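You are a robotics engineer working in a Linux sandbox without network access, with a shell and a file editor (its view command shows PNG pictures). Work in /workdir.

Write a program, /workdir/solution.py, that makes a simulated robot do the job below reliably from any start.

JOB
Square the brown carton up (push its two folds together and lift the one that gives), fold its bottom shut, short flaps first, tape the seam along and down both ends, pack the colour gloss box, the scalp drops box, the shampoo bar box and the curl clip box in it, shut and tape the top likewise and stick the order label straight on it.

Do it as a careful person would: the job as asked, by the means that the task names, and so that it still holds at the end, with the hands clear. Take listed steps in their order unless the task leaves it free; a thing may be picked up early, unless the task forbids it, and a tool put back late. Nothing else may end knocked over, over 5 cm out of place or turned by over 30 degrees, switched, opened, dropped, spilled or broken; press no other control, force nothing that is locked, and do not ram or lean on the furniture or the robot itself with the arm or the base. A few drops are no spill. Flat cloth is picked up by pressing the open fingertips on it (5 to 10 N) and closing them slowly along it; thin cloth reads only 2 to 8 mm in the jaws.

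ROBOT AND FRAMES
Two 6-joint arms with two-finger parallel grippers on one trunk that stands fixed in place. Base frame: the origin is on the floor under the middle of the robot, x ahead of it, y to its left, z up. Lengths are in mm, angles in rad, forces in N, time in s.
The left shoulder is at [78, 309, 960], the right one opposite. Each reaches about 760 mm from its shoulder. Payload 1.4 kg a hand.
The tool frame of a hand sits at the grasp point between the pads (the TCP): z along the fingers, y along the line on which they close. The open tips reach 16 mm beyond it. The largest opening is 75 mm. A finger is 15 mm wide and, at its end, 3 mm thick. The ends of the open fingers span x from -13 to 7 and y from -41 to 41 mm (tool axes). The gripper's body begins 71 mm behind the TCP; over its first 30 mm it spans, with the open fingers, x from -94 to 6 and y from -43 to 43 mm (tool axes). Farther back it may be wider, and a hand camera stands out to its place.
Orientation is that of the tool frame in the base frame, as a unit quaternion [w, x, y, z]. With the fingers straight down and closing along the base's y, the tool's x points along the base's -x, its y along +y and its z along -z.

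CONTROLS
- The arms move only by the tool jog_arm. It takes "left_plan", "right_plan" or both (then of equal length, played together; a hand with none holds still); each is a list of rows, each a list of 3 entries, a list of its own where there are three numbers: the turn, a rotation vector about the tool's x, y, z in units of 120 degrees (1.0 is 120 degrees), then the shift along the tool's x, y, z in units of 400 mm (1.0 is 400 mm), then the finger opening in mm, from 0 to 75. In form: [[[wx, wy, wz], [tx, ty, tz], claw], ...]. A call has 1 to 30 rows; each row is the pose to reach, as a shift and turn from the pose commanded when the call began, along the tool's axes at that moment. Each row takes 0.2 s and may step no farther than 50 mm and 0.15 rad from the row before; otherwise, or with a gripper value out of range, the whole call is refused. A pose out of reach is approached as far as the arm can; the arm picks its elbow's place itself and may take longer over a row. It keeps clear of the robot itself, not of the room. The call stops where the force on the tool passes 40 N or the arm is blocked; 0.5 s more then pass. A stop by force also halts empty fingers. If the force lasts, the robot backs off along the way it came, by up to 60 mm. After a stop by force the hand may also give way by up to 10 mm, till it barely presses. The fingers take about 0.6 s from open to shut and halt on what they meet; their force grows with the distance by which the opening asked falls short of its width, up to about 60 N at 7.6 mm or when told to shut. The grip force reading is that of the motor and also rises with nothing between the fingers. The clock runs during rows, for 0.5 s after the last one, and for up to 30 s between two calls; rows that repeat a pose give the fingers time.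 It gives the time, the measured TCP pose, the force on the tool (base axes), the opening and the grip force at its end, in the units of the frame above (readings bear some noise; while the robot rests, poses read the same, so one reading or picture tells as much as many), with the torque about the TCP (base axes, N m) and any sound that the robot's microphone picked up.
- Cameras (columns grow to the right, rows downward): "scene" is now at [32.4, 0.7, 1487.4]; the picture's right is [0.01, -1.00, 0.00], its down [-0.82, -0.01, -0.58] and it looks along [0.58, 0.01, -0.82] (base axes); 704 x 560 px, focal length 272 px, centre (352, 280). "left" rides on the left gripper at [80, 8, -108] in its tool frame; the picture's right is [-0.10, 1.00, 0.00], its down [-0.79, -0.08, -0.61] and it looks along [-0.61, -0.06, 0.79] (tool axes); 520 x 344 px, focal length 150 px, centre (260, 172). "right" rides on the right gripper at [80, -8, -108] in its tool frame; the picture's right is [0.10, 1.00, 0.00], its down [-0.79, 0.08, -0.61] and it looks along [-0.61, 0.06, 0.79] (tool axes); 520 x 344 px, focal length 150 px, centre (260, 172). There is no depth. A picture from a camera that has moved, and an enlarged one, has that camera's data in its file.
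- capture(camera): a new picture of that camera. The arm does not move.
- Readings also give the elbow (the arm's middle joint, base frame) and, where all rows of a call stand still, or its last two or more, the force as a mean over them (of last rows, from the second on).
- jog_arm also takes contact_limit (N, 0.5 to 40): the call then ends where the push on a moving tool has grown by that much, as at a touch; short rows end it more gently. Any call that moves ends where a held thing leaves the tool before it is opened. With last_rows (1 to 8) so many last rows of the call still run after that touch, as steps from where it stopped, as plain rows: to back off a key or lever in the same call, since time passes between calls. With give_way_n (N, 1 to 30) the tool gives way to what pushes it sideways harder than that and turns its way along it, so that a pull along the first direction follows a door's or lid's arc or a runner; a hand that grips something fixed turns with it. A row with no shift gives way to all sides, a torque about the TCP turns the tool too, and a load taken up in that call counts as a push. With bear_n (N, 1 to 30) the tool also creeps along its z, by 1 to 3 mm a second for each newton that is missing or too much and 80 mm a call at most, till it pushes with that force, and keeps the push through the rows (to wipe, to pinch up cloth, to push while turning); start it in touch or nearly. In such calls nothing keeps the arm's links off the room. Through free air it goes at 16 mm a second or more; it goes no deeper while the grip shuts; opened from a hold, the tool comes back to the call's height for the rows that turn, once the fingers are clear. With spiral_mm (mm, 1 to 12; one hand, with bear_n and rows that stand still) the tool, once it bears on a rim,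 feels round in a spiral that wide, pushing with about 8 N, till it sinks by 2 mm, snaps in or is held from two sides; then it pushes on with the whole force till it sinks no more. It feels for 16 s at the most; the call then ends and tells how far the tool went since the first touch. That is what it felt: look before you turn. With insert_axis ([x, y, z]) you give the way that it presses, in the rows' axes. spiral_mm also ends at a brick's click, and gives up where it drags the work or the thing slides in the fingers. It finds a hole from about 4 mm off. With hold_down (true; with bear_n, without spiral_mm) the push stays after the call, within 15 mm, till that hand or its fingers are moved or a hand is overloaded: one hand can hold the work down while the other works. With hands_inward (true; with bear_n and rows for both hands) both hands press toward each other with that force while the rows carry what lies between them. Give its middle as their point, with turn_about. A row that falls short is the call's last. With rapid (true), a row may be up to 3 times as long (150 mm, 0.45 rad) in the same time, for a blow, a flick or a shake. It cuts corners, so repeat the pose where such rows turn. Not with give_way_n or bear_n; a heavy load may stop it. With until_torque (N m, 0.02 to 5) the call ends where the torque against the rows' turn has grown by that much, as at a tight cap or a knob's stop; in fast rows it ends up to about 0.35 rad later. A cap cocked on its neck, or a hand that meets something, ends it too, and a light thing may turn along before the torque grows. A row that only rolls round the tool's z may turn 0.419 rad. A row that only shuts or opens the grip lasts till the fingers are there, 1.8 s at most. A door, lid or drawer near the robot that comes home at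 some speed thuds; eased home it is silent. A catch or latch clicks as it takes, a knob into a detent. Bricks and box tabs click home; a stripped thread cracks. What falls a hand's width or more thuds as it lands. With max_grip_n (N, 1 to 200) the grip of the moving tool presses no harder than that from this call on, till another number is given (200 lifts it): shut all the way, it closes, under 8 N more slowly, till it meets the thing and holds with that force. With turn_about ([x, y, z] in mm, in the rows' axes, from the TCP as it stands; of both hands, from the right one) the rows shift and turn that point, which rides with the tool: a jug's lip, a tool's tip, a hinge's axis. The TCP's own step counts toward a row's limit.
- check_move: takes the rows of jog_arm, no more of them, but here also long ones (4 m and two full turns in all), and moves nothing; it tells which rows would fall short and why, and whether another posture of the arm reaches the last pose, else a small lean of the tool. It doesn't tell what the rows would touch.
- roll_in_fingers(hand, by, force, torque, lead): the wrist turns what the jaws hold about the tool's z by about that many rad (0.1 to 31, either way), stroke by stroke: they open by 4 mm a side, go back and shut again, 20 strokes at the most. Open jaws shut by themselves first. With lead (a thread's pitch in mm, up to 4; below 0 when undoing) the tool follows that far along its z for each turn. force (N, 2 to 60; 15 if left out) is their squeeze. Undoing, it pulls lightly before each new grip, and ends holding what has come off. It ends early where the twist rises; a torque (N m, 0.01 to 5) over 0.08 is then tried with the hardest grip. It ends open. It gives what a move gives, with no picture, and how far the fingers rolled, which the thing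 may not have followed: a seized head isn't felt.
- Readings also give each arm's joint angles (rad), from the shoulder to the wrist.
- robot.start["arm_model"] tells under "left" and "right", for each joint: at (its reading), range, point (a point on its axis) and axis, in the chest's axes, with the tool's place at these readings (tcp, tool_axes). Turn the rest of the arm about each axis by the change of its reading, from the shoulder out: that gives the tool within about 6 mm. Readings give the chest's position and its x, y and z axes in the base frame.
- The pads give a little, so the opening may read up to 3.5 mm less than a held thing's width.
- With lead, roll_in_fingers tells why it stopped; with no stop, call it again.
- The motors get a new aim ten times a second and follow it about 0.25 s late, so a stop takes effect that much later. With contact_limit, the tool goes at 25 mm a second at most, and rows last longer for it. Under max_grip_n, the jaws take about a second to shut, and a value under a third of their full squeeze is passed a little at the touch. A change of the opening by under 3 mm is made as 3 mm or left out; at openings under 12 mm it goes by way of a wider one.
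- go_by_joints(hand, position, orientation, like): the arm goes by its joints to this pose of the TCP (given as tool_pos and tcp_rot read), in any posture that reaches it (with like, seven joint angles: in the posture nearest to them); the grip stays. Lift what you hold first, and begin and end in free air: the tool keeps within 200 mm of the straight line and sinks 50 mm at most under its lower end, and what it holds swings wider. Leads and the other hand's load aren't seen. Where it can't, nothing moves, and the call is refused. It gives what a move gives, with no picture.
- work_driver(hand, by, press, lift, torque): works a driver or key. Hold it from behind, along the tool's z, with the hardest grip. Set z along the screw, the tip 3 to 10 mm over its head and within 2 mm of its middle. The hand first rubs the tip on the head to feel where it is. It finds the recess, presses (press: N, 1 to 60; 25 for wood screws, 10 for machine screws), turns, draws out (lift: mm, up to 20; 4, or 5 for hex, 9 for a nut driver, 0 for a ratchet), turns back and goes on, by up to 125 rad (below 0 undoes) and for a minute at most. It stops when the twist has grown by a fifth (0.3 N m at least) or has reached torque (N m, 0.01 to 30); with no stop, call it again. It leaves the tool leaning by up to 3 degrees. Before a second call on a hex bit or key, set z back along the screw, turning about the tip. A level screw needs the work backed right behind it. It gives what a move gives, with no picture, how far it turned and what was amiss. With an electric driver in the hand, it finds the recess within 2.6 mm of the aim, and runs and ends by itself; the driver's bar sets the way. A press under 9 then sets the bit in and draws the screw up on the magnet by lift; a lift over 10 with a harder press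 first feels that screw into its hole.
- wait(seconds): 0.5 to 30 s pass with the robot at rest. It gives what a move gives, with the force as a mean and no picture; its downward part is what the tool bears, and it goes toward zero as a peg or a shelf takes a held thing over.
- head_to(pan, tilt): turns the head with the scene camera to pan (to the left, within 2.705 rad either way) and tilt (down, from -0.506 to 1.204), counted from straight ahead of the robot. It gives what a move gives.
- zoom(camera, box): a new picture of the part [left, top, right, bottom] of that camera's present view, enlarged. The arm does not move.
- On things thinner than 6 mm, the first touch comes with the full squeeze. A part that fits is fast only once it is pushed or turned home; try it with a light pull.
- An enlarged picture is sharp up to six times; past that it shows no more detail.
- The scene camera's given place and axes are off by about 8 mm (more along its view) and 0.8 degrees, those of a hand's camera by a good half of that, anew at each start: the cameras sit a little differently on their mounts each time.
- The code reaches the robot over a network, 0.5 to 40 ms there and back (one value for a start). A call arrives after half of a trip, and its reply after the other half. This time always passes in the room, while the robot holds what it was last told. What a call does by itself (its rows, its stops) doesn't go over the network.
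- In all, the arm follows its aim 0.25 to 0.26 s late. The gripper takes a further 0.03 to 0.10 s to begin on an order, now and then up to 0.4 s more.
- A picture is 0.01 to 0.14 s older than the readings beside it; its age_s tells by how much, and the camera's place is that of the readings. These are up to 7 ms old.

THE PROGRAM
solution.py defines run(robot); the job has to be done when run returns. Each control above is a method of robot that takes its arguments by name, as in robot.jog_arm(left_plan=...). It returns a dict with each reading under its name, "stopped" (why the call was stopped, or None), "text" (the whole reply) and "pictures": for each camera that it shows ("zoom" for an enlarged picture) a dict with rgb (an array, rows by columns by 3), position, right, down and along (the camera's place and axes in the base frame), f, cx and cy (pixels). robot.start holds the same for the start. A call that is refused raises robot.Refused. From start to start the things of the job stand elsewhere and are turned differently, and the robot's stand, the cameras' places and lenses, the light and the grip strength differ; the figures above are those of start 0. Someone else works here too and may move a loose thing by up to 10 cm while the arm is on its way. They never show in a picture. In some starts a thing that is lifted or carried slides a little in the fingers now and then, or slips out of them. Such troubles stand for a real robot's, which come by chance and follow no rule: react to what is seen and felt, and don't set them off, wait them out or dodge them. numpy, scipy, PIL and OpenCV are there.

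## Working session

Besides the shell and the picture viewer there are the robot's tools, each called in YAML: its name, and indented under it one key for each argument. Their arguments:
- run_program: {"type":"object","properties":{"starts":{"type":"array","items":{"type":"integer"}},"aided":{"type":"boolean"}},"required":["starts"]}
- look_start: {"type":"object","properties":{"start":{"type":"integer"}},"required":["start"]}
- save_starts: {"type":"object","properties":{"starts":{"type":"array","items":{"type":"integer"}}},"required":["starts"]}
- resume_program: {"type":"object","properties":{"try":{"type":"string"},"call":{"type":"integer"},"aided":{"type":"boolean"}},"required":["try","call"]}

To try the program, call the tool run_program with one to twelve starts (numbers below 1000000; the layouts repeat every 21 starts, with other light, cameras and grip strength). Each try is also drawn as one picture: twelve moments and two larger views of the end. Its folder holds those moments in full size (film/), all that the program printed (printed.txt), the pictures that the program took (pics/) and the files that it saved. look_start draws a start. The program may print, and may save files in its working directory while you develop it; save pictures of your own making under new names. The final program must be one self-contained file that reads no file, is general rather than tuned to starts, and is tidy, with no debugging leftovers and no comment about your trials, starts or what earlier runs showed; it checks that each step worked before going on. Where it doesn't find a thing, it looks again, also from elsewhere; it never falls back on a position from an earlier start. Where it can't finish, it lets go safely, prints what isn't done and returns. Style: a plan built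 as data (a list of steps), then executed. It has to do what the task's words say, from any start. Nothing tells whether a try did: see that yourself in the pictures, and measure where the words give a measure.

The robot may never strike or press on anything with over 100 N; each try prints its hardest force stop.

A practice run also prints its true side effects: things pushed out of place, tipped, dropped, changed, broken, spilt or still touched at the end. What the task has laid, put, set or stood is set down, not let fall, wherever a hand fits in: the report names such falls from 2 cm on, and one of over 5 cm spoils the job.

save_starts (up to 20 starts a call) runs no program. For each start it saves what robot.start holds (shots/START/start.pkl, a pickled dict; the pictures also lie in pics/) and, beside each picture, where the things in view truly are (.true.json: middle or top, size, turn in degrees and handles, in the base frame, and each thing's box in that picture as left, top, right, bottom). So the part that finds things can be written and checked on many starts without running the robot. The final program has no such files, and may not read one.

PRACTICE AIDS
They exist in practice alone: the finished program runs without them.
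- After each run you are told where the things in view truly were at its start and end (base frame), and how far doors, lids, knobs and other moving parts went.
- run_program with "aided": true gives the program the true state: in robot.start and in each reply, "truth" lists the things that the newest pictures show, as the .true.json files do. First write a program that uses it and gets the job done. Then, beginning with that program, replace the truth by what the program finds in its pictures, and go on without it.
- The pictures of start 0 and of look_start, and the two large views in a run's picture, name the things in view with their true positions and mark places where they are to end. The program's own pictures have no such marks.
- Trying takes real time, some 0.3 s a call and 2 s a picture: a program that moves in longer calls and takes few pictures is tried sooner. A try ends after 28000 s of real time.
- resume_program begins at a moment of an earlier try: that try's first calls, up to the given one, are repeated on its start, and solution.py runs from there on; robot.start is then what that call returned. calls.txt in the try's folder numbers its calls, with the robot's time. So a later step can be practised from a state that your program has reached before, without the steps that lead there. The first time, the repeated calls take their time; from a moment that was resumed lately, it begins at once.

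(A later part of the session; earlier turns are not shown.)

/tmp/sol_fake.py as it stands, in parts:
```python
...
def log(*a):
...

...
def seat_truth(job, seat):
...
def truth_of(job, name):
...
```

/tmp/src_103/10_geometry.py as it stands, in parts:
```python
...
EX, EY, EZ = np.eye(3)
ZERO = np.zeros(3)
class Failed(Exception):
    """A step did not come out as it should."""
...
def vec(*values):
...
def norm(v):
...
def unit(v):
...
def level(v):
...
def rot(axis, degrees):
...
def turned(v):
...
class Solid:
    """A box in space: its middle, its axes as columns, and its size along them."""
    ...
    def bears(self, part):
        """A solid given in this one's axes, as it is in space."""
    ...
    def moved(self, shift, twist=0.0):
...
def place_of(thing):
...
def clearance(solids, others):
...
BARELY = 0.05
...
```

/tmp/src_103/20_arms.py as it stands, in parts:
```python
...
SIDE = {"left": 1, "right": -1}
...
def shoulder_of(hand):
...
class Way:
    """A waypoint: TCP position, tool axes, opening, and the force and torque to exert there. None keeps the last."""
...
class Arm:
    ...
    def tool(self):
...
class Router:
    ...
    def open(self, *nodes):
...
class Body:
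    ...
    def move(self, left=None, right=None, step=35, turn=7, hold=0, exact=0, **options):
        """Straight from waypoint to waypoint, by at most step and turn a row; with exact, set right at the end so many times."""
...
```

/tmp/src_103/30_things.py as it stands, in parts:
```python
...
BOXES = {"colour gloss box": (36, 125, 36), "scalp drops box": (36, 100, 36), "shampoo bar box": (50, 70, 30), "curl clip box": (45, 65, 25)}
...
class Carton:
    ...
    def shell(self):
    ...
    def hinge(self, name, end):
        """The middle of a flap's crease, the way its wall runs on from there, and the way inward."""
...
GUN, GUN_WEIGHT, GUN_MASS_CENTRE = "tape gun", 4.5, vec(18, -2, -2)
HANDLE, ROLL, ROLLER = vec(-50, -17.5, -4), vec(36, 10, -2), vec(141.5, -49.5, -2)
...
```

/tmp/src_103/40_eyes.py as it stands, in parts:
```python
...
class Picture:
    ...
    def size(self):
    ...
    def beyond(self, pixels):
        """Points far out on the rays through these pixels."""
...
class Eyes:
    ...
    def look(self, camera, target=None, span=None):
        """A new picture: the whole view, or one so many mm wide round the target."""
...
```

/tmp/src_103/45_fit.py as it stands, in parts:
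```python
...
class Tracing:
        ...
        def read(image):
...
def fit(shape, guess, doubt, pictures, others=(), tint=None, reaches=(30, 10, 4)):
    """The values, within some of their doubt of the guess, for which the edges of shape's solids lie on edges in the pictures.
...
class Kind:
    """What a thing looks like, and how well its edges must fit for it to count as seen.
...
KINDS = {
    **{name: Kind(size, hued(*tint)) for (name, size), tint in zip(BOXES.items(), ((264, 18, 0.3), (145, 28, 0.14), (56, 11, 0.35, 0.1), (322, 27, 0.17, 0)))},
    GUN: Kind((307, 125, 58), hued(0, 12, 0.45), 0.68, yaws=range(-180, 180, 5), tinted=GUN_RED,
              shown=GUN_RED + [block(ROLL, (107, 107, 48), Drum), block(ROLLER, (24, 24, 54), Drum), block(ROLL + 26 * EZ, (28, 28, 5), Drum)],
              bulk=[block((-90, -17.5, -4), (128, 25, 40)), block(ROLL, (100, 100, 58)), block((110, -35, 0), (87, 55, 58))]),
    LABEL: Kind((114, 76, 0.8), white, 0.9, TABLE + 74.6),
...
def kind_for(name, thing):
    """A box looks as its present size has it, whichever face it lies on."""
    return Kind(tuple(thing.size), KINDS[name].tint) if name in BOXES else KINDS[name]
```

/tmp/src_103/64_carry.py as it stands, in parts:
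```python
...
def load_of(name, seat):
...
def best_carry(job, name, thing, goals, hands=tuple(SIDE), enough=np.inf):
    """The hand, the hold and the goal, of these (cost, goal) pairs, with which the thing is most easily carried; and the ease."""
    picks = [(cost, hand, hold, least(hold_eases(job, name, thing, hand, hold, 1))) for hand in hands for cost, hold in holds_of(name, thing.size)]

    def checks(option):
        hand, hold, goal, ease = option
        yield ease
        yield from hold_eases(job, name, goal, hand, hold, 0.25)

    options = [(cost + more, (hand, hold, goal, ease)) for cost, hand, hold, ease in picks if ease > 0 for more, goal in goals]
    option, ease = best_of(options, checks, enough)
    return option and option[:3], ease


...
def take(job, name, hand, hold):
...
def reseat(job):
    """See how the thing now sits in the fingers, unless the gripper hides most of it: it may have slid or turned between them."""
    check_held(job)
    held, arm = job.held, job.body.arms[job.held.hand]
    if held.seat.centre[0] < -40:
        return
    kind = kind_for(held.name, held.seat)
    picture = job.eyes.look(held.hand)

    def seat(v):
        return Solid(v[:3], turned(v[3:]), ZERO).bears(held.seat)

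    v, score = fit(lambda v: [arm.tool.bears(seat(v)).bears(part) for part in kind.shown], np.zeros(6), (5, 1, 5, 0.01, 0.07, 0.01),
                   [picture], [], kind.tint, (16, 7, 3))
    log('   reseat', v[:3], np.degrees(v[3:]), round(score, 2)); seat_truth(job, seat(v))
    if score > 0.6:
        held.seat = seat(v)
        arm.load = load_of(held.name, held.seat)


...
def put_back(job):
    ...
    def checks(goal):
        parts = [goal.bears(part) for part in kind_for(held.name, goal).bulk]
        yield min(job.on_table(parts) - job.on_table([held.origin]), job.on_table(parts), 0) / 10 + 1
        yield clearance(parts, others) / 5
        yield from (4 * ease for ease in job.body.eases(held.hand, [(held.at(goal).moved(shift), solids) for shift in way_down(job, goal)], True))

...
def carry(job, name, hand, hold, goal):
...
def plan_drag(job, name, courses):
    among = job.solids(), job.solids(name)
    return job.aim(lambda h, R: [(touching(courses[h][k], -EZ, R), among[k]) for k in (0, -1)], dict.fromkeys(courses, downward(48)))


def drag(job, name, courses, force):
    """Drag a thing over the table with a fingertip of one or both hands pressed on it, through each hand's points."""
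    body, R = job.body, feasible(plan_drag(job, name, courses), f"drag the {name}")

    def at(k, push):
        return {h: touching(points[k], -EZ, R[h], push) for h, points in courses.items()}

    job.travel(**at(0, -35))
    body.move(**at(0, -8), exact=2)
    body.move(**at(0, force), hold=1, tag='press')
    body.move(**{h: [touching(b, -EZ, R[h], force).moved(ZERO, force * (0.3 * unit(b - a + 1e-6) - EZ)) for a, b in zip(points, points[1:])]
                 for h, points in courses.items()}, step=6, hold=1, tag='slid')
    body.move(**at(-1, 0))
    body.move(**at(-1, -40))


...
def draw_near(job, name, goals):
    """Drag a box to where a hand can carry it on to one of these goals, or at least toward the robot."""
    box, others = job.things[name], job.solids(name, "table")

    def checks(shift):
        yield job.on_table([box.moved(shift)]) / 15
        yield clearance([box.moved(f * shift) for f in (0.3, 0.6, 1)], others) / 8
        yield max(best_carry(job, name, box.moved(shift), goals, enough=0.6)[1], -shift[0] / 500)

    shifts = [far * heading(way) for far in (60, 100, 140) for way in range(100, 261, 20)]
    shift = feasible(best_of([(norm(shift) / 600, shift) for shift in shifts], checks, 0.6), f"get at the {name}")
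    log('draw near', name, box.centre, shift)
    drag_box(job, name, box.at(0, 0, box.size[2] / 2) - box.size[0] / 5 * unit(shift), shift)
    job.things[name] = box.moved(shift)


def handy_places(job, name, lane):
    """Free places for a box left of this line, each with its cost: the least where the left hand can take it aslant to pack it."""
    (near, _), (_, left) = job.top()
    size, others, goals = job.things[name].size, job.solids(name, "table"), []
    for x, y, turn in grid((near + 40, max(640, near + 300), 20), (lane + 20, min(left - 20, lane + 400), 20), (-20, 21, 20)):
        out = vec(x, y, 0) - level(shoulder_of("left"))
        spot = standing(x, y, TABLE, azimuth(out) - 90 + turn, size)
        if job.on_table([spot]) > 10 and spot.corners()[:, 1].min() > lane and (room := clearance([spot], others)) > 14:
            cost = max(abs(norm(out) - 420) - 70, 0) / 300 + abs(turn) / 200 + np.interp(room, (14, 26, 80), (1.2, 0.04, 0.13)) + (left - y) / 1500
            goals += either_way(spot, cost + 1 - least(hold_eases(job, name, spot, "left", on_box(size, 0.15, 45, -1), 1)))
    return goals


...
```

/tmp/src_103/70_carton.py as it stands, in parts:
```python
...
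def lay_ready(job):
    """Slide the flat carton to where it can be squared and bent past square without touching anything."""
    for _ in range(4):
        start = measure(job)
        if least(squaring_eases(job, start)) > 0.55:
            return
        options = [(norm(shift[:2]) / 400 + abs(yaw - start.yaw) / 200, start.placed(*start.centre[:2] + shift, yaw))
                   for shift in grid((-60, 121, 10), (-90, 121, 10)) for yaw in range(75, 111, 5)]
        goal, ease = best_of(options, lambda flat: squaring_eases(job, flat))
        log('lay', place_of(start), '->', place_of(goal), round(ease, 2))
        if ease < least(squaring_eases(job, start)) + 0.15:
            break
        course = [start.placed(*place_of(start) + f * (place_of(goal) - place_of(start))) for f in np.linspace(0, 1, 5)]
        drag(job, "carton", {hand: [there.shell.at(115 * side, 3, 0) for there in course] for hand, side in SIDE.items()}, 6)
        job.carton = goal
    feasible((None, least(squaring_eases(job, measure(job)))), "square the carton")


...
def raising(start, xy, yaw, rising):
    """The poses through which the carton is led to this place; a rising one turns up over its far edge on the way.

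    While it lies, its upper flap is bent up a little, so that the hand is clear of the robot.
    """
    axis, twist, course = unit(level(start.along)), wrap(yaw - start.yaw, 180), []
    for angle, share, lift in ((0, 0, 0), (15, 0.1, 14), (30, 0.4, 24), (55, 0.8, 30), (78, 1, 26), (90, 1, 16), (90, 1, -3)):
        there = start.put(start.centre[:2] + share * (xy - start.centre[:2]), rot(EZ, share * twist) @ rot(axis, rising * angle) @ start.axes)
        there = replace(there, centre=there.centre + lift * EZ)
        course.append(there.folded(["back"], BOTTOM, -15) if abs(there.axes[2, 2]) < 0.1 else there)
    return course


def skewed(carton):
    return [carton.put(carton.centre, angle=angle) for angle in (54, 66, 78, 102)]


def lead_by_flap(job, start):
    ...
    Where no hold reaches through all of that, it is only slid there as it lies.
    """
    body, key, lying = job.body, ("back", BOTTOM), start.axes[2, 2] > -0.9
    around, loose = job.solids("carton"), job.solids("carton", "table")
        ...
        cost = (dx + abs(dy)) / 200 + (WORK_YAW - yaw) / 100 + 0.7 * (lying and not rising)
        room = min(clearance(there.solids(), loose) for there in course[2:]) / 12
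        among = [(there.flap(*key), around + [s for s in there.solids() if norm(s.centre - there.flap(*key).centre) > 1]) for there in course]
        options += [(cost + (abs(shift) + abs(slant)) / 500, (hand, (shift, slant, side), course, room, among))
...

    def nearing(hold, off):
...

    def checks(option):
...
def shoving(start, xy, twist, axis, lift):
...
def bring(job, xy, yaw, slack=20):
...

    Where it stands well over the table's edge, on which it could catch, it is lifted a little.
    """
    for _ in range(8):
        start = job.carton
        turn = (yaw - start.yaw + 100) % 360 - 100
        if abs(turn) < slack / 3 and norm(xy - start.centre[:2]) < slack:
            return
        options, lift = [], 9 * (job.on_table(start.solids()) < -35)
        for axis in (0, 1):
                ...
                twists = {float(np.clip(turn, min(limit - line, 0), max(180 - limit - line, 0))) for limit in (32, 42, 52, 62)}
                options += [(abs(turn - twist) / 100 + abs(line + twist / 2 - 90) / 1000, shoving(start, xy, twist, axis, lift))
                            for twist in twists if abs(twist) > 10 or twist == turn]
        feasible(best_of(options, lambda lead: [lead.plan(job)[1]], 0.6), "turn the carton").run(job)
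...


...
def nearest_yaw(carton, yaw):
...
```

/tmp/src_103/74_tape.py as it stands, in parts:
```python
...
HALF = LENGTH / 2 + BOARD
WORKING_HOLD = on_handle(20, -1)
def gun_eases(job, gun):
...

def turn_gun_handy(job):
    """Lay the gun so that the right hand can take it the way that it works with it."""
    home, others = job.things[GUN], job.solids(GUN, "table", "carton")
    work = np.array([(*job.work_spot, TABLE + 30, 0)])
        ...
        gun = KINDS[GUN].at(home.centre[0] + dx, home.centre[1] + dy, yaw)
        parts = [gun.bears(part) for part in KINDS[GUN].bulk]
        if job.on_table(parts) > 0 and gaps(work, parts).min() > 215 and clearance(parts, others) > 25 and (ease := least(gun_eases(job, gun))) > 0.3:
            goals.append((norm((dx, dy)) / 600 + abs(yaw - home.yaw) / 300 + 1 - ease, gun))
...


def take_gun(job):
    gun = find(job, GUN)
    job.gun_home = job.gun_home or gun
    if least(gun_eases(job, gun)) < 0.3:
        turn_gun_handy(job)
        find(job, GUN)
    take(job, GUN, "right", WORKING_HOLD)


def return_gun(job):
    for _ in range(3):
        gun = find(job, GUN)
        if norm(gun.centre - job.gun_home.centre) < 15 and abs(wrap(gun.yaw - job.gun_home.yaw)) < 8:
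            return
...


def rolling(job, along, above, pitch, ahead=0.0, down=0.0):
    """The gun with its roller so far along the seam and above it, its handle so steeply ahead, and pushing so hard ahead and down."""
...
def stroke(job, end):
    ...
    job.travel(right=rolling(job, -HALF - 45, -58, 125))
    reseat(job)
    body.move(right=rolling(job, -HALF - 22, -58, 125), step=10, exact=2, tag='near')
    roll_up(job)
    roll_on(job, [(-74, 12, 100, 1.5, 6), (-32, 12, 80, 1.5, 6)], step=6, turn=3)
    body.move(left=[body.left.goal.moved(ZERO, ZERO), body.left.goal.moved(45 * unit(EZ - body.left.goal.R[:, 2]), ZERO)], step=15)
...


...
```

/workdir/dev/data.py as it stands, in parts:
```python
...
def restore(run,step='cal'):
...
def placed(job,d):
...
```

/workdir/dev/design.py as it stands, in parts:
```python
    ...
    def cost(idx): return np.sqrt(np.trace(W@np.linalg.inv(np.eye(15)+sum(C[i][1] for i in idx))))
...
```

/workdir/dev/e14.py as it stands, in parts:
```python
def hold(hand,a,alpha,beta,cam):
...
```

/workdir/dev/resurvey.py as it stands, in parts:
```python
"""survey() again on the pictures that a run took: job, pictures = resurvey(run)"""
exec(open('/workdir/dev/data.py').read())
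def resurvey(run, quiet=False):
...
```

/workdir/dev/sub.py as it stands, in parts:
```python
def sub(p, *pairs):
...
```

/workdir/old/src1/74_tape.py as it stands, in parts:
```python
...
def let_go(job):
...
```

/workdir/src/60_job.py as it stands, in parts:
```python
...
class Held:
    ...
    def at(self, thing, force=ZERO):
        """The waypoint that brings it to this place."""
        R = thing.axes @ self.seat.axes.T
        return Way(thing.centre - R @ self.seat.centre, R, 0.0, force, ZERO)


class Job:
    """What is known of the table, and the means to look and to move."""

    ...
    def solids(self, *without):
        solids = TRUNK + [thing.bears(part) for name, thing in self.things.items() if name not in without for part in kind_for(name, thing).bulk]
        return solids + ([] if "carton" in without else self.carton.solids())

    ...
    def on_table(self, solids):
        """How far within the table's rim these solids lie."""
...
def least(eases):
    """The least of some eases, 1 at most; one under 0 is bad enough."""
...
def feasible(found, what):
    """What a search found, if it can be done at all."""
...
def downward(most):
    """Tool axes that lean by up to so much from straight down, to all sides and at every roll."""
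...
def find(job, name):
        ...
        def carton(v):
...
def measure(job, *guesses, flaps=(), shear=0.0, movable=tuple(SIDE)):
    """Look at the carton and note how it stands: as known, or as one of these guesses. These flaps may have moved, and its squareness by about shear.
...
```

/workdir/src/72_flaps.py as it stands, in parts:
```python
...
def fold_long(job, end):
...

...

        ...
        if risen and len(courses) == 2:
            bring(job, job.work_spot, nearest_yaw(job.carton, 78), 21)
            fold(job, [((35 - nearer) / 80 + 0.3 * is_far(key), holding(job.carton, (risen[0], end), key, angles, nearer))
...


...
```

```bash
cd /workdir; grep -n "best_carry\|drag(\|drag_box\|draw_near\|plan_drag" src/*.py | cut -c1-150; sed -n 86,160p src/10_geometry.py; sed -n 1,200p dev/harness.py | cut -c1-200
```

```text
src/64_carry.py:62:def best_carry(job, name, thing, goals, hands=tuple(SIDE), enough=np.inf):
src/64_carry.py:175:def plan_drag(job, name, courses):
src/64_carry.py:180:def drag(job, name, courses, force):
src/64_carry.py:182:    body, R = job.body, feasible(plan_drag(job, name, courses), f"drag the {name}")
src/64_carry.py:196:def drag_box(job, name, point, shift):
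src/64_carry.py:198:    hand = max(SIDE, key=lambda h: plan_drag(job, name, {h: points})[1] - max(norm(p - shoulder_of(h)) for p in points) / 300)
src/64_carry.py:199:    drag(job, name, {hand: points}, 8)
src/64_carry.py:202:def draw_near(job, name, goals):
src/64_carry.py:209:        yield max(best_carry(job, name, box.moved(shift), goals, enough=0.6)[1], -shift[0] / 500)
src/64_carry.py:214:    drag_box(job, name, box.at(0, 0, box.size[2] / 2) - box.size[0] / 5 * unit(shift), shift)
src/64_carry.py:232:    return best_carry(job, name, job.things[name], handy_places(job, name, job.lane), enough=0.9)
src/64_carry.py:240:        how, ease = best_carry(job, name, job.things[name], halfway, enough=0.9)
src/64_carry.py:242:        draw_near(job, name, halfway)
src/70_carton.py:51:        drag(job, "carton", {hand: [there.shell.at(115 * side, 3, 0) for there in course] for hand, side in SIDE.items()}, 6)
src/74_tape.py:21:    carry(job, GUN, *feasible(best_carry(job, GUN, home, goals, ["right"]), "turn the tape gun"))
src/74_tape.py:38:        carry(job, GUN, *feasible(best_carry(job, GUN, gun, [(0, job.gun_home)], ["right"]), "put the tape gun back"))
src/76_pack.py:16:    return best_carry(job, name, job.things[name], either_way(slot(job.carton, name, True)))
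    x = unit(x - z * (z @ x))
    return np.column_stack([x, np.cross(z, x), z])


@dataclass
class Solid:
    """A box in space: its middle, its axes as columns, and its size along them."""
    centre: np.ndarray
    axes: np.ndarray
    size: np.ndarray

    def at(self, x, y, z):
        return self.centre + self.axes @ vec(x, y, z)

    @property
    def yaw(self):
        return azimuth(self.axes[:, 0])

    def bears(self, part):
        """A solid given in this one's axes, as it is in space."""
        return replace(part, centre=self.at(*part.centre), axes=self.axes @ part.axes)

    def local(self, other):
        """A solid as it is in this one's axes."""
        return replace(other, centre=(other.centre - self.centre) @ self.axes, axes=self.axes.T @ other.axes)

    def moved(self, shift, twist=0.0):
        return replace(self, centre=self.centre + shift, axes=rot(EZ, twist) @ self.axes)

    def corners(self):
        return self.centre + np.array(list(product((-0.5, 0.5), repeat=3))) * self.size @ self.axes.T

    def edges(self, eye=None):
        """The two ends of each edge, in its own axes."""
        corners = np.array(list(product((-0.5, 0.5), repeat=3))) * self.size
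        return np.array([(corners[i], corners[i | bit]) for bit in (4, 2, 1) for i in range(8) if not i & bit])

    def slabs(self):
        """The normals of its pairs of faces, and their distances from the middle."""
        return self.axes.T, self.size / 2

    def outline(self):
        """Points along the edges, as spheres of no size."""
        points = np.concatenate([np.linspace(a, b, int(norm(b - a) / 20) + 2) for a, b in Solid.edges(self)])
        return np.column_stack([self.centre + points @ self.axes.T, np.zeros(len(points))])

    def hides(self, eye, points):
        normals, halves = self.slabs()
        start, run = normals @ (eye - self.centre), (points - eye) @ normals.T + 1e-9
        crossings = np.sort([(side * np.maximum(halves - 0.3, 0) - start) / run for side in (-1, 1)], axis=0)
        return crossings[0].max(1).clip(0) < crossings[1].min(1).clip(None, 1)


class Drum(Solid):
    """A cylinder along its z."""

    def edges(self, eye=EX):
        """Its rims, and its two flanks as they show from the eye."""
        local, (radius, _, half) = (eye - self.centre) @ self.axes, self.size / 2
        spread = np.degrees(np.arccos(min(radius / max(norm(local[:2]), 1), 1)))
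        flanks = [[radius * heading(azimuth(local) + side * spread) + z * EZ for z in (-half, half)] for side in (-1, 1)]
        return np.array(flanks + [[radius * heading(a + b) + z * EZ for b in (-6, 6)] for a in range(0, 360, 12) for z in (-half, half)])

    def slabs(self):
        normals = np.array([EZ] + [heading(a) for a in range(0, 180, 20)])
        return normals @ self.axes.T, np.r_[self.size[2], np.full(9, 0.98 * self.size[0])] / 2


def place_of(thing):
    return vec(*thing.centre[:2], thing.yaw)


def standing(x, y, floor, yaw, size):
    return Solid(vec(x, y, floor + size[2] / 2), rot(EZ, yaw), vec(*size))


# ================================================================ development harness
import pickle, base64, time, traceback, json
from scipy import optimize
np.set_printoptions(precision=1, suppress=True, linewidth=200)


def log(*a):
    with open('out.txt', 'a') as f: print(*a, file=f)


class Proxy:
    def __init__(self, robot, n=0):
        self.r, self.n, self.start, self.Refused = robot, n, robot.start, robot.Refused
        self.truth = robot.start.get('truth'); self.read = {k: list(map(float, np.atleast_1d(v))) for k, v in robot.start.items() if k.startswith(('left_', 'right_'))}
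    def __getattr__(self, name):
        f = getattr(self.r, name)
        def call(**k):
            self.n += 1
            out = f(**k)
            if 'left_tool_pos' in out: self.read = {k: list(map(float, np.atleast_1d(v))) for k, v in out.items() if k.startswith(('left_', 'right_'))}
            if name in ('capture', 'zoom'):
                self.truth = out.get('truth')
                with open('truth.jsonl', 'a') as g: g.write(json.dumps(dict(n=self.n, call=name, args=k, read=self.read, truth=self.truth)) + '\n')
            if out.get('stopped'): log('  STOP', self.n, out['stopped'])
            for line in out.get('text', '').split('\n'):
                if name != 'check_move' and any(w in line for w in ('leant', 'would meet', 'thud', 'click', 'crack', 'sound')): log('  TEXT', self.n, line[:200])
            return out
        return call
    def __reduce__(self): return (dict, ())


_move = Body.move
def move(self, left=None, right=None, tag='', **k):
    for h, ws in (('left', left), ('right', right)):
        if ws is not None:
            last = self.arms[h].goal; m = 9
            for w in ws if isinstance(ws, list) else [ws]:
                last = w.after(last); m = min(m, self.arms[h].margin(last))
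            if m < 0.04: log('  !! reach', tag, h, round(m, 2))
    ok = _move(self, left, right, **k)
    if tag:
        for h, ws in (('left', left), ('right', right)):
            a = self.arms[h]
            if ws is not None: log(f"  {tag} #{self.robot.n} t={self.last['t']} {h[0]} tip={a.tip} e={a.p - a.goal.p} re={np.degrees(rotvec(a.R @ a.goal.R.T))} w={a.width}")
    for h, ws in (('left', left), ('right', right)):
        a = self.arms[h]
        if ws is not None and not a.goal.force.any() and a.miss()[0] > (4.5 if k.get('exact') else 22):
            log(f"  ?? {tag} #{self.robot.n} {h[0]} e={a.p - a.goal.p} p={a.p} q={a.q.round(2).tolist()} dq={np.degrees(a.solve(a.goal) - a.q)} cmd={np.degrees(a.command - a.reading)} apart={apart(*[b
    return ok
Body.move = move


_nodes = Router.nodes
def nodes(self):
    out = _nodes(self)
    if out is None: log('  no route', self.arm.hand, [(int(g.argmin()), round(float(g.min()))) for _, g in self.ends], len(self.retreats(self.start)), len(self.retreats(self.end)), self.start.round(2)
    return out
Router.nodes = nodes


def project(pic, X):
    d = np.asarray(X, float) - pic["position"]
    z = d @ pic["along"]
    return np.stack([pic["cx"] + pic["f"] * (d @ pic["right"]) / z, pic["cy"] + pic["f"] * (d @ pic["down"]) / z], -1)


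def peek(job, X, size, cam='scene'):
    """zoom picture round X"""
    robot = job.body.robot
    if cam != 'scene' or getattr(job, '_scene', None) is None:
        base = robot.capture(camera=cam)['pictures'][cam]
        base = dict(base, shape=base['rgb'].shape, rgb=None)
        if cam == 'scene': job._scene = base
    else: base = job._scene
    u, v = project(base, X); H, W = base['shape'][:2]
    w = min(W, size * base['f'] / ((np.array(X) - base['position']) @ base['along'])); h = w * H / W
    u = np.clip(u, w / 2, W - w / 2); v = np.clip(v, h / 2, H - h / 2)
    return robot.zoom(camera=cam, box=[int(u - w / 2), int(v - h / 2), int(u + w / 2), int(v + h / 2)])['pictures']['zoom']


def true_carton(truth, prior):
    T = {t['name'].replace('brown carton', '').strip(): t for t in truth if t['name'].startswith('brown carton')}
    c = replace(prior, flaps=dict(prior.flaps))
    for w in ('right', 'left', 'back'):
        if w + ' wall' in T: c.angle = T[w + ' wall']['now'] if w != 'back' else 180 - T['back wall']['now']
    for (w, e) in c.flaps:
        k = f"{w} {'top' if e > 0 else 'bottom'} flap"
        if k in T: c.flaps[w, e] = T[k]['now']
    def at(x): return replace(c, centre=c.centre + x[:3], axes=Rotation.from_rotvec(x[3:] / 100).as_matrix() @ c.axes)
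    def res(x):
        m = at(x); r = [x * 0.01]
        for w in WALLS:
            k = '' if w == 'front' else w + ' wall'
            if k in T: r.append(m.wall(w).centre - T[k]['centre'])
            for e in (-1, 1):
                k = f"{w} {'top' if e > 0 else 'bottom'} flap"
                if k in T: r.append(m.hinge(w, e)[0] - T[k]['pivot'])
        return np.concatenate(r)
    s = optimize.least_squares(res, np.zeros(6))
    return at(s.x), float(np.abs(s.fun).max()), T


def brief(c):
    return f"{c.centre} psi={c.yaw:.1f} ang={c.angle:.1f} " + ' '.join(f"{w[0]}{'bt'[e > 0]}={a:.0f}" for (w, e), a in c.flaps.items() if abs(a) > 2)


def see(job, tag='', size=620, snap=True):
    if snap: peek(job, job.carton.centre, size)
    if not job.body.robot.truth: return
    c, err, T = true_carton(job.body.robot.truth, job.carton)
    up = c.axes[:, np.argmax(np.abs(c.axes[2]))]; up = up * np.sign(up[2])
    log(f"  TRUE {tag} #{job.body.robot.n} {c.centre} psi={c.yaw:.1f} ang={c.angle:.1f} " + ' '.join(f"{k[0]}{k.split()[1][0]}={t['now']:.0f}" for k, t in T.items() if 'flap' in k and abs(t['now']) > 


_fit_carton = fit_carton
SCORES = []
def fit_carton(job, *a, **k):
    c, score = _fit_carton(job, *a, **k); SCORES.append(round(score, 2))
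    return c, score


_measure = measure
def measure(job, *a, **k):
    was = job.carton; SCORES.clear()
    try: c = _measure(job, *a, **k)
    except Failed: log('  unseen', SCORES); see(job, snap=False); raise
    log(f"  seen #{job.body.robot.n} {brief(c)} s={SCORES} moved={c.centre[:2] - was.centre[:2]} {wrap(c.yaw - was.yaw):.1f}")
    see(job, snap=False)
    return c


def seat_truth(job, seat):
    t = truth_of(job, job.held.name)
    if t: log('      true', t, 'est', job.body.arms[job.held.hand].tool.bears(seat).centre, 'was', job.body.arms[job.held.hand].tool.bears(job.held.seat).centre)


def truth_of(job, name):
    t = [t for t in job.body.robot.truth or [] if t['name'] == {GUN: 'red tape gun'}.get(name, name)]
    return t and (t[0]['centre'], t[0]['yaw'], t[0]['tilt'])


def recorded(name):
    f = globals()[name]
    def g(job, *a, **k):
        if isinstance(job.body.robot.r, object) and hasattr(job.body.robot.r, 'zoom'):
            last = job.body.last; job.body.last = {k: v for k, v in last.items() if k not in ('pictures', 'truth', 'arm_model', 'text')}
            with open('cases.txt', 'a') as out: out.write(base64.b64encode(pickle.dumps((name, job.body.robot.n, freeze((job, a, k))))).decode() + '\n')
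            job.body.last = last
        return f(job, *a, **k)
    globals()[name] = g


for _name in ('measure', 'find', 'seen_from', 'reseat'): recorded(_name)


def run(robot):
    g = globals()
    first = 0
    log('cwd', __import__('os').getcwd(), sorted(robot.start)[:30])
    if g.get('STATE'):
        first, n, job = pickle.loads(base64.b64decode(STATE))
        job = thaw(job); job.body.robot = Proxy(robot, n)
    else:
        job = Job(Proxy(robot))
    names = [s[0] for s in STEPS]
    if isinstance(first, str): first = names.index(first) + 1
    for name, step, *args in STEPS[first:]:
        t0 = time.process_time()
        try:
            if not g.get('RETRY'): step(job, *args)
            elif not attempt(job, Step(name, step, tuple(args))): print('failed in', name); return
        except Exception:
            log(traceback.format_exc()[-700:]); print('failed in', name); return
        log(f"== {name} done #{job.body.robot.n} t={job.body.last['t']} cpu={time.process_time() - t0:.1f}")
        job.body.last = {k: v for k, v in job.body.last.items() if k not in ('pictures', 'truth', 'arm_model')}
        with open(f'state_{name}.txt', 'w') as f:
            f.write(f"{job.body.robot.n} " + base64.b64encode(pickle.dumps((name, job.body.robot.n, freeze(job)))).decode())


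def freeze(o):
    if isinstance(o, Proxy): return None
    if isinstance(o, Eyes): return ('__obj__', 'Eyes', freeze(dict(mounts=o.mounts, whole={k: replace(p, rgb=p.rgb.shape, hidden=None) for k, p in o.whole.items()})))
    if isinstance(o, np.ndarray): return ('__array__', o.tolist(), o.shape, str(o.dtype))
    if isinstance(o, dict): return {k: freeze(v) for k, v in o.items()}
    if isinstance(o, list): return [freeze(v) for v in o]
    if isinstance(o, tuple): return tuple(freeze(v) for v in o)
    if isinstance(o, np.generic): return o.item()
    if isinstance(o, type({}.keys())): return list(o)
    if type(o).__name__ in globals() and hasattr(o, '__dict__'): return ('__obj__', type(o).__name__, freeze(vars(o)))
    return o


def thaw(o):
    if isinstance(o, tuple) and o and isinstance(o[0], str) and o[0] == '__array__': return np.array(o[1], o[3]).reshape(o[2])
    if isinstance(o, tuple) and o and isinstance(o[0], str) and o[0] == '__obj__':
        x = object.__new__(globals()[o[1]]); x.__dict__.update(thaw(o[2]))
        if isinstance(x, Picture): x.rgb = np.zeros(x.rgb, np.uint8)
        if isinstance(x, Job) and hasattr(x, 'eyes'): x.eyes.body = x.body
        if isinstance(x, Body): x.left, x.right = x.arms['left'], x.arms['right']
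```

```bash
cd /workdir; python3 - <<'E'
exec(open('/workdir/dev/sub.py').read())
sub('src/45_fit.py','''    return Kind(tuple(thing.size), KINDS[name].tint) if name in BOXES else KINDS[name]
''','''    return Kind(tuple(thing.size), KINDS[name].tint) if name in BOXES else KINDS[name]


def bulk_of(name, thing):
    return [thing.bears(part) for part in kind_for(name, thing).bulk]
''')
sub('src/60_job.py','''[thing.bears(part) for name, thing in self.things.items() if name not in without for part in kind_for(name, thing).bulk]''',
 '''[part for name, thing in self.things.items() if name not in without for part in bulk_of(name, thing)]''',
'''        return Way(thing.centre - R @ self.seat.centre, R, 0.0, force, ZERO)
''','''        return Way(thing.centre - R @ self.seat.centre, R, 0.0, force, ZERO)

    def slid(self):
        return norm(self.seat.centre @ self.seat.axes + self.hold.p)
''')
sub('src/64_carry.py','''def best_carry(job, name, thing, goals, hands=tuple(SIDE), enough=np.inf):''','''def best_carry(job, name, thing, goals, enough=np.inf):''',
'''    picks = [(cost, hand, hold, least(''','''    hands = ["right"] if name == GUN else SIDE
    picks = [(cost, hand, hold, least(''',
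'''    """See how the thing now sits in the fingers, unless the gripper hides most of it: it may have slid or turned between them."""''',
'''    """See how the thing now sits in the fingers, unless the gripper hides most of it: it may have slid or turned between them, the gun a long way."""''',
'''    kind = kind_for(held.name, held.seat)
    picture = job.eyes.look(held.hand)

    def seat(v):
        return Solid(v[:3], turned(v[3:]), ZERO).bears(held.seat)

    v, score = fit(lambda v: [arm.tool.bears(seat(v)).bears(part) for part in kind.shown], np.zeros(6), (5, 1, 5, 0.01, 0.07, 0.01),
                   [picture], [], kind.tint, (16, 7, 3))
    log('   reseat', v[:3], np.degrees(v[3:]), round(score, 2)); seat_truth(job, seat(v))
    if score > 0.6:
        held.seat = seat(v)
        arm.load = load_of(held.name, held.seat)
''','''    kind, picture = kind_for(held.name, held.seat), job.eyes.look(held.hand)

    def fitted(slide):
        def seat(v):
            return Solid(v[:3], turned(v[3:]), ZERO).bears(held.seat.moved(slide * held.seat.axes[:, 0]))

        v, score = fit(lambda v: [arm.tool.bears(seat(v)).bears(part) for part in kind.shown], np.zeros(6), (5, 1, 5, 0.01, 0.07, 0.01),
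                       [picture], [], kind.tint, (16, 7, 3))
        log('   reseat', slide, v[:3], np.degrees(v[3:]), round(score, 2)); seat_truth(job, seat(v))
        return seat(v), score

    seat, score = fitted(0)
    if score < 0.6 and held.name == GUN:
        seat, score = max(map(fitted, range(20, 101, 20)), key=lambda pair: pair[1])
    if score > 0.6:
        held.seat, arm.load = seat, load_of(held.name, seat)
''',
'''        parts = [goal.bears(part) for part in kind_for(held.name, goal).bulk]
''','''        parts = bulk_of(held.name, goal)
''',
'''dict.fromkeys(courses, downward(48)))''','''dict.fromkeys(courses, DRAGS))''',
'''def plan_drag(job, name, courses):''','''DRAGS = downward(48)


def plan_drag(job, name, courses):''',
'''    """Drag a thing over the table with a fingertip of one or both hands pressed on it, through each hand's points."""
    body, R = job.body, feasible(plan_drag(job, name, courses), f"drag the {name}")
''','''    """Drag a thing over the table with a fingertip of one or both hands pressed on it, through each hand's points and, as it trails, a little beyond."""
    courses = {h: [*points, points[-1] + (points[-1] - points[0]) * 10 / max(norm(points[-1] - points[0]), 12)] for h, points in courses.items()}
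    body, R = job.body, feasible(plan_drag(job, name, courses), f"drag the {name}")
''',
'''def drag_box(job, name, point, shift):
    points = [point, point + shift]
    hand = max(SIDE, key=lambda h: plan_drag(job, name, {h: points})[1] - max(norm(p - shoulder_of(h)) for p in points) / 300)
    drag(job, name, {hand: points}, 8)


def draw_near(job, name, goals):
    """Drag a box to where a hand can carry it on to one of these goals, or at least toward the robot."""
    box, others = job.things[name], job.solids(name, "table")

    def checks(shift):
        yield job.on_table([box.moved(shift)]) / 15
        yield clearance([box.moved(f * shift) for f in (0.3, 0.6, 1)], others) / 8
        yield max(best_carry(job, name, box.moved(shift), goals, enough=0.6)[1], -shift[0] / 500)
''','''def drag_by(job, name, shift):
    """Drag a box by its top, or the gun by its hub, with the hand that is better placed."""
    thing = job.things[name]
    top, force = (thing.at(*ROLL + 29 * EZ), 12) if name == GUN else (thing.at(0, 0, thing.size[2] / 2), 8)
    points = [top - 6 * unit(shift), top + shift - 6 * unit(shift)]
    hand = max(SIDE, key=lambda h: plan_drag(job, name, {h: points})[1] - max(norm(p - shoulder_of(h)) for p in points) / 300)
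    drag(job, name, {hand: points}, force)
    job.things[name] = thing.moved(shift)


def draw_near(job, name, goals):
    """Drag a thing to where a hand can carry it on to one of these goals, or at least toward the robot."""
    thing, others = job.things[name], job.solids(name, "table")

    def checks(shift):
        yield job.on_table(bulk_of(name, thing.moved(shift))) / 15
        yield from (clearance(bulk_of(name, thing.moved(f * shift)), others) / 8 for f in (0.3, 0.6, 1))
        yield max(best_carry(job, name, thing.moved(shift), goals, enough=0.6)[1], -shift[0] / 500)
''',
'''    log('draw near', name, box.centre, shift)
    drag_box(job, name, box.at(0, 0, box.size[2] / 2) - box.size[0] / 5 * unit(shift), shift)
    job.things[name] = box.moved(shift)
''','''    log('draw near', name, thing.centre, shift)
    drag_by(job, name, shift)
''')
sub('src/74_tape.py','''def turn_gun_handy(job):
    """Lay the gun so that the right hand can take it the way that it works with it."""
    home, others''','''def move_gun(job, goals):
    """Carry the gun to one of these goals, or drag it nearer first."""
    how, ease = best_carry(job, GUN, job.things[GUN], goals)
    if ease < BARELY:
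        draw_near(job, GUN, goals)
    else:
        carry(job, GUN, *how)


def handy_gun_places(job):
    """Free places from which the right hand can take the gun the way that it works with it, each with its cost."""
    home, others''',
'''        parts = [gun.bears(part) for part in KINDS[GUN].bulk]
''','''        parts = bulk_of(GUN, gun)
''',
'''    carry(job, GUN, *feasible(best_carry(job, GUN, home, goals, ["right"]), "turn the tape gun"))
''','''    return goals
''',
'''    gun = find(job, GUN)
    job.gun_home = job.gun_home or gun
    if least(gun_eases(job, gun)) < 0.3:
        turn_gun_handy(job)
        find(job, GUN)
    take(job, GUN, "right", WORKING_HOLD)
''','''    for enough in (0.3, 0.2, 0.1, BARELY):
        gun = find(job, GUN)
        job.gun_home = job.gun_home or gun
        if least(gun_eases(job, gun)) > enough:
            return take(job, GUN, "right", WORKING_HOLD)
        move_gun(job, handy_gun_places(job))
    raise Failed("the tape gun does not get within reach")
''',
'''    for _ in range(3):
        gun = find(job, GUN)
        if norm(''','''    for _ in range(4):
        gun = find(job, GUN)
        if norm(''',
'''        carry(job, GUN, *feasible(best_carry(job, GUN, gun, [(0, job.gun_home)], ["right"]), "put the tape gun back"))
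''','''        move_gun(job, [(0, job.gun_home)])
''',
'''    reseat(job)
    body.move(right=rolling(job, -HALF - 22''','''    reseat(job)
    if job.held.slid() > 30:
        raise Failed("the tape gun has slid in the fingers")
    body.move(right=rolling(job, -HALF - 22''')
sub('src/70_carton.py','''there.shell.at(115 * side, 3, 0)''','''there.shell.at(115 * side, 3, -25)''',
'''(30, 0.4, 24), (55, 0.8, 30), (78, 1, 26), (90, 1, 16)''','''(30, 0.4, 24), (48, 0.7, 30), (64, 0.9, 29), (79, 1, 25), (90, 1, 16)''',
'''def skewed(carton):''','''def sagging(carton, key):
    """The carton as it may hang from this flap, whose crease gives."""
    crease, R = carton.hinge(*key)[0], rot(unit(level(carton.along)), -12)
    return replace(carton, centre=crease + R @ (carton.centre - crease), axes=R @ carton.axes)


def skewed(carton):''',
'''        room = min(clearance(there.solids(), loose) for there in course[2:]) / 12
''','''        room = min(clearance(there.solids(), loose) for there in course[2:] + [sagging(there, key) for there in course[2:-2] if rising]) / 12
''',
'''    Where it stands well over the table's edge, on which it could catch, it is lifted a little.
    """
    for _ in range(8):
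        start = job.carton
        turn = (yaw - start.yaw + 100) % 360 - 100
        if abs(turn) < slack / 3 and norm(xy - start.centre[:2]) < slack:
            return
''','''    Where it stands well over the table's edge, on which it could catch, it is lifted a little. The fuller it is, the more it trails the fingers.
    """
    for _ in range(8):
        start = job.carton
        turn, shift = (yaw - start.yaw + 100) % 360 - 100, xy - start.centre[:2]
        if abs(turn) < slack / 3 and norm(shift) < slack:
            return
        trail = len(start.goods) / len(BOXES)
        turn, aim = turn + trail * np.clip(turn, -7, 7), xy + trail * np.clip(shift[0], -11, 11) * vec(1, 0)
''',
'''shoving(start, xy, twist, axis, lift))
                            for''','''shoving(start, aim, twist, axis, lift))
                            for''')
sub('src/72_flaps.py','nearest_yaw(job.carton, 78), 21)','nearest_yaw(job.carton, 78), 24)')
E
cat > dev/x30.py <<'E'


def gun_test(job):
    for shift in (vec(-70, 20, 0), vec(50, -20, 0), vec(-60, 30, 0)):
        was = find(job, GUN); t0 = truth_of(job, GUN)
        try: drag_by(job, GUN, shift)
        except Failed as e: log('  failed', e); let_go(job, False); continue
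        now = find(job, GUN)
        log('GUN', place_of(was), shift, '->', place_of(now) - place_of(was), t0, truth_of(job, GUN))


def flat_test(job):
    global DRAGS
    every = downward(48)
    for label, options in (('any', every), ('level', [R for R in every if abs(R[2, 1]) < 0.2]), ('steep', [R for R in every if abs(R[2, 0]) < 0.2])):
        DRAGS = options
        for shift in (vec(-25, 0), vec(25, 0)):
            start = measure(job); goal = start.placed(*start.centre[:2] + shift, start.yaw)
            course = [start.placed(*place_of(start) + f * (place_of(goal) - place_of(start))) for f in np.linspace(0, 1, 5)]
            try: drag(job, "carton", {hand: [there.shell.at(115 * side, 3, -25) for there in course] for hand, side in SIDE.items()}, 6)
            except Failed as e: log('  failed', e); let_go(job, False); continue
            job.carton = goal
            log('FLAT', label, place_of(start), shift, '->', place_of(measure(job)) - place_of(start))
    DRAGS = every


STEPS = [('survey', survey), ('gun', gun_test), ('flat', flat_test)]
E
dev/mk.sh dev/x30.py; cat > /tmp/t1.py <<'E'
exec(open('/workdir/dev/data.py').read())
for s in (69,70,71,72,73,74,75,76,77,78,79,84):
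    job=restore(f'103_start{s}','survey'); print(s, s%21, place_of(job.things[GUN]).round(), place_of(job.carton).round(), round(clearance([replace(x,centre=x.centre) for x in job.carton.solids()], job.solids('carton','table'))))
E
python3 /tmp/t1.py
```

```text
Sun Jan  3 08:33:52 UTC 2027
69 6 [ 588. -608.   17.] [ 484. -320.   85.] 31
70 7 [ 459. -520.   11.] [ 388. -153.  108.] 40
71 8 [ 696. -556.   -8.] [ 495. -149.   87.] 4
72 9 [ 544. -539.    9.] [ 523. -223.   89.] 30
73 10 [ 581. -630.    6.] [ 444. -372.   80.] 26
74 11 [ 452. -585.    9.] [ 429. -271.   90.] 9
75 12 [ 458. -539.    9.] [ 435. -223.   90.] 58
76 13 [ 445. -640.   -8.] [ 408. -309.   98.] 41
77 14 [ 576. -564.   -7.] [ 525. -232.   96.] 40
78 15 [ 544. -564.    1.] [ 471. -257.   65.] 18
79 16 [ 523. -587.   10.] [ 450. -267.  117.] 34
84 0 [ 588. -526.    4.] [ 496. -270.   95.] 19
```

run_program:
  starts: [77,72,71]
  aided: true

```text
start 77: the program ran to its end; ended at 449 s after 234 calls; force stops 0; side effects: none; picture: runs/104_start77/film.png
truly, at the start (base frame, mm): brown carton middle [527.0, -153.0, 742.0], turned -84.0 degrees; colour gloss box middle [578.0, 162.0, 758.0], turned -60.0 degrees; brown carton inside top [485.0, -158.0, 818.0], turned -84.0 degrees; scalp drops box middle [428.0, 216.0, 758.0], turned -29.0 degrees; shampoo bar box middle [444.0, 47.0, 755.0], turned -62.0 degrees; curl clip box middle [621.0, 45.0, 752.0], turned -40.0 degrees; order label middle [718.0, 123.0, 815.0], turned -94.0 degrees; brown carton left bottom flap middle [441.0, -127.0, 748.0], turned to 0.0 degrees (shut 90.0, open 0.0); brown carton front bottom flap middle [441.0, -162.0, 742.0], turned to 0.0 degrees (shut 90.0, open 0.0); brown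 carton left wall middle [523.0, -118.0, 748.0], turned to 2.0 degrees (shut 90.0, open 0.0); brown carton back bottom flap middle [457.0, -311.0, 751.0], turned to 0.0 degrees (shut 90.0, open 0.0); brown carton back wall middle [542.0, -302.0, 751.0], turned to 178.0 degrees (shut 90.0, open 0.0); brown carton left top flap middle [605.0, -110.0, 748.0], turned to 0.0 degrees (shut 90.0, open 0.0); brown carton back top flap middle [628.0, -293.0, 751.0], turned to 0.0 degrees (shut 90.0, open 0.0)
truly, at the end (base frame, mm): brown carton middle [553.0, -160.0, 742.0], turned -85.0 degrees; colour gloss box middle [578.0, 162.0, 758.0], turned -60.0 degrees; brown carton inside top [511.0, -164.0, 818.0], turned -85.0 degrees; scalp drops box middle [428.0, 216.0, 758.0], turned -29.0 degrees; shampoo bar box middle [444.0, 47.0, 755.0], turned -62.0 degrees; curl clip box middle [621.0, 45.0, 752.0], turned -40.0 degrees; order label middle [718.0, 123.0, 815.0], turned -94.0 degrees; brown carton back wall middle [567.0, -310.0, 751.0], turned to 178.0 degrees (shut 90.0, open 0.0); brown carton back bottom flap middle [481.0, -318.0, 751.0], turned to 0.0 degrees (shut 90.0, open 0.0); brown carton back top flap middle [653.0, -301.0, 751.0], turned to 0.0 degrees (shut 90.0, open 0.0); red tape gun middle [519.0, -529.0, 769.0], turned -6.0 degrees; brown carton front bottom flap middle [467.0, -169.0, 742.0], turned to 0.1 degrees (shut 90.0, open 0.0); brown carton front top flap middle [639.0, -152.0, 742.0], turned to 0.0 degrees (shut 90.0, open 0.0); brown carton left wall middle [550.0, -125.0, 748.0], turned to 2.0 degrees (shut 90.0, open 0.0); brown carton left bottom flap middle [468.0, -133.0, 748.0], turned to 0.0 degrees (shut 90.0, open 0.0);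 brown carton left top flap middle [632.0, -118.0, 748.0], turned to 0.0 degrees (shut 90.0, open 0.0)
truly, parts that move: brown carton left bottom flap turns from 90 (shut) to 0 (open) degrees: 0 at the start, 0 to 0 on the way, 0 at the end; brown carton front bottom flap turns from 90 (shut) to 0 (open) degrees: 0 at the start, 0 to 0.1 on the way, 0.1 at the end; brown carton left wall turns from 90 (shut) to 0 (open) degrees: 2 at the start, 2 to 2 on the way, 2 at the end; brown carton back bottom flap turns from 90 (shut) to 0 (open) degrees: 0 at the start, 0 to 0 on the way, 0 at the end; brown carton back wall turns from 90 (shut) to 0 (open) degrees: 178 at the start, 178 to 178 on the way, 178 at the end; brown carton left top flap turns from 90 (shut) to 0 (open) degrees: 0 at the start, 0 to 0 on the way, 0 at the end; brown carton back top flap turns from 90 (shut) to 0 (open) degrees: 0 at the start, 0 to 0 on the way, 0 at the end; brown carton front top flap turns from 90 (shut) to 0 (open) degrees: 0 at the start, 0 to 0 on the way, 0 at the end

start 72: the program ran to its end; ended at 423 s after 229 calls; force stops 0; side effects: none; picture: runs/104_start72/film.png
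truly, at the start (base frame, mm): brown carton middle [540.0, -145.0, 742.0], turned -90.0 degrees; colour gloss box middle [542.0, 198.0, 758.0], turned 113.0 degrees; brown carton inside top [498.0, -145.0, 818.0], turned -90.0 degrees; scalp drops box middle [455.0, 95.0, 758.0], turned -90.0 degrees; shampoo bar box middle [383.0, 22.0, 755.0], turned -166.0 degrees; curl clip box middle [595.0, 79.0, 752.0], turned -109.0 degrees; order label middle [690.0, 80.0, 815.0], turned -90.0 degrees; brown carton left bottom flap middle [458.0, -110.0, 748.0], turned to 0.0 degrees (shut 90.0, open 0.0); brown carton front bottom flap middle [454.0, -145.0, 742.0], turned to 0.0 degrees (shut 90.0, open 0.0); brown carton back bottom flap middle [454.0, -295.0, 751.0], turned to 0.0 degrees (shut 90.0, open 0.0); brown carton left wall middle [540.0, -110.0, 748.0], turned to 2.0 degrees (shut 90.0, open 0.0); brown carton back wall middle [540.0, -295.0, 751.0], turned to 178.0 degrees (shut 90.0, open 0.0); brown carton left top flap middle [622.0, -110.0, 748.0], turned to 0.0 degrees (shut 90.0, open 0.0); brown carton back top flap middle [626.0, -295.0, 751.0], turned to 0.0 degrees (shut 90.0, open 0.0)
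truly, at the end (base frame, mm): brown carton middle [565.0, -151.0, 742.0], turned -94.0 degrees; colour gloss box middle [605.0, 261.0, 758.0], turned 112.0 degrees; brown carton inside top [523.0, -148.0, 818.0], turned -94.0 degrees; scalp drops box middle [455.0, 95.0, 758.0], turned -90.0 degrees; shampoo bar box middle [383.0, 22.0, 755.0], turned -166.0 degrees; curl clip box middle [595.0, 79.0, 752.0], turned -109.0 degrees; order label middle [690.0, 80.0, 815.0], turned -90.0 degrees; brown carton back wall middle [553.0, -300.0, 751.0], turned to 178.0 degrees (shut 90.0, open 0.0); brown carton right bottom flap middle [469.0, -329.0, 744.0], turned to -0.0 degrees (shut 90.0, open 0.0); brown carton back bottom flap middle [467.0, -294.0, 751.0], turned to 0.0 degrees (shut 90.0, open 0.0); brown carton back top flap middle [640.0, -307.0, 751.0], turned to 0.0 degrees (shut 90.0, open 0.0); red tape gun middle [491.0, -508.0, 769.0], turned 11.0 degrees; brown carton front bottom flap middle [479.0, -144.0, 742.0], turned to 0.1 degrees (shut 90.0, open 0.0); brown carton front top flap middle [651.0, -157.0, 742.0], turned to 0.0 degrees (shut 90.0, open 0.0); brown carton left wall middle [568.0, -116.0, 748.0], turned to 2.0 degrees (shut 90.0, open 0.0); brown carton left bottom flap middle [485.0, -109.0, 748.0], turned to 0.0 degrees (shut 90.0, open 0.0)
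truly, parts that move: brown carton left bottom flap turns from 90 (shut) to 0 (open) degrees: 0 at the start, 0 to 0 on the way, 0 at the end; brown carton front bottom flap turns from 90 (shut) to 0 (open) degrees: 0 at the start, 0 to 0.1 on the way, 0.1 at the end; brown carton back bottom flap turns from 90 (shut) to 0 (open) degrees: 0 at the start, 0 to 0 on the way, 0 at the end; brown carton left wall turns from 90 (shut) to 0 (open) degrees: 2 at the start, 2 to 2 on the way, 2 at the end; brown carton back wall turns from 90 (shut) to 0 (open) degrees: 178 at the start, 178 to 178 on the way, 178 at the end; brown carton left top flap turns from 90 (shut) to 0 (open) degrees: 0 at the start, 0 to 0 on the way, 0 at the end; brown carton back top flap turns from 90 (shut) to 0 (open) degrees: 0 at the start, 0 to 0 on the way, 0 at the end; brown carton front top flap turns from 90 (shut) to 0 (open) degrees: 0 at the start, 0 to 0 on the way, 0 at the end

start 71: the program ran to its end; ended at 439 s after 239 calls; force stops 1, the hardest at 99 N; side effects: none; picture: runs/104_start71/film.png
truly, at the start (base frame, mm): brown carton middle [499.0, -73.0, 742.0], turned -94.0 degrees; colour gloss box middle [548.0, 307.0, 758.0], turned -98.0 degrees; brown carton inside top [457.0, -70.0, 818.0], turned -94.0 degrees; scalp drops box middle [446.0, 135.0, 758.0], turned -71.0 degrees; shampoo bar box middle [627.0, 165.0, 755.0], turned 176.0 degrees; curl clip box middle [608.0, 66.0, 752.0], turned 165.0 degrees; order label middle [714.0, 124.0, 815.0], turned -100.0 degrees; brown carton front bottom flap middle [413.0, -68.0, 742.0], turned to 0.0 degrees (shut 90.0, open 0.0); brown carton left bottom flap middle [419.0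, -33.0, 748.0], turned to 0.0 degrees (shut 90.0, open 0.0); brown carton back bottom flap middle [404.0, -217.0, 751.0], turned to 0.0 degrees (shut 90.0, open 0.0); brown carton left wall middle [501.0, -38.0, 748.0], turned to 2.0 degrees (shut 90.0, open 0.0); brown carton back wall middle [490.0, -222.0, 751.0], turned to 178.0 degrees (shut 90.0, open 0.0); brown carton left top flap middle [583.0, -43.0, 748.0], turned to 0.0 degrees (shut 90.0, open 0.0); brown carton back top flap middle [576.0, -228.0, 751.0], turned to 0.0 degrees (shut 90.0, open 0.0)
truly, at the end (base frame, mm): brown carton middle [530.0, -78.0, 742.0], turned -96.0 degrees; colour gloss box middle [548.0, 307.0, 758.0], turned -98.0 degrees; brown carton inside top [488.0, -74.0, 818.0], turned -96.0 degrees; scalp drops box middle [446.0, 135.0, 758.0], turned -71.0 degrees; shampoo bar box middle [627.0, 165.0, 755.0], turned 176.0 degrees; curl clip box middle [608.0, 66.0, 752.0], turned 165.0 degrees; order label middle [714.0, 124.0, 815.0], turned -100.0 degrees; brown carton back wall middle [516.0, -228.0, 751.0], turned to 178.0 degrees (shut 90.0, open 0.0); brown carton back bottom flap middle [430.0, -219.0, 751.0], turned to 0.0 degrees (shut 90.0, open 0.0); brown carton back top flap middle [602.0, -236.0, 751.0], turned to 0.0 degrees (shut 90.0, open 0.0); brown carton front bottom flap middle [444.0, -70.0, 742.0], turned to 0.1 degrees (shut 90.0, open 0.0); brown carton front top flap middle [616.0, -87.0, 742.0], turned to 0.0 degrees (shut 90.0, open 0.0); brown carton left wall middle [534.0, -43.0, 748.0], turned to 2.0 degrees (shut 90.0, open 0.0); brown carton left bottom flap middle [452.0, -35.0, 748.0], turned to 0.0 degrees (shut 90.0, open 0.0); brown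 carton left top flap middle [616.0, -51.0, 748.0], turned to 0.0 degrees (shut 90.0, open 0.0); carton leaflet middle [836.0, -185.0, 873.0], turned -91.0 degrees
truly, parts that move: brown carton front bottom flap turns from 90 (shut) to 0 (open) degrees: 0 at the start, 0 to 0.1 on the way, 0.1 at the end; brown carton left bottom flap turns from 90 (shut) to 0 (open) degrees: 0 at the start, 0 to 0 on the way, 0 at the end; brown carton back bottom flap turns from 90 (shut) to 0 (open) degrees: 0 at the start, 0 to 0 on the way, 0 at the end; brown carton left wall turns from 90 (shut) to 0 (open) degrees: 2 at the start, 2 to 2 on the way, 2 at the end; brown carton back wall turns from 90 (shut) to 0 (open) degrees: 178 at the start, 178 to 178 on the way, 178 at the end; brown carton left top flap turns from 90 (shut) to 0 (open) degrees: 0 at the start, 0 to 0 on the way, 0 at the end; brown carton back top flap turns from 90 (shut) to 0 (open) degrees: 0 at the start, 0 to 0 on the way, 0 at the end; brown carton front top flap turns from 90 (shut) to 0 (open) degrees: 0 at the start, 0 to 0 on the way, 0 at the end
```

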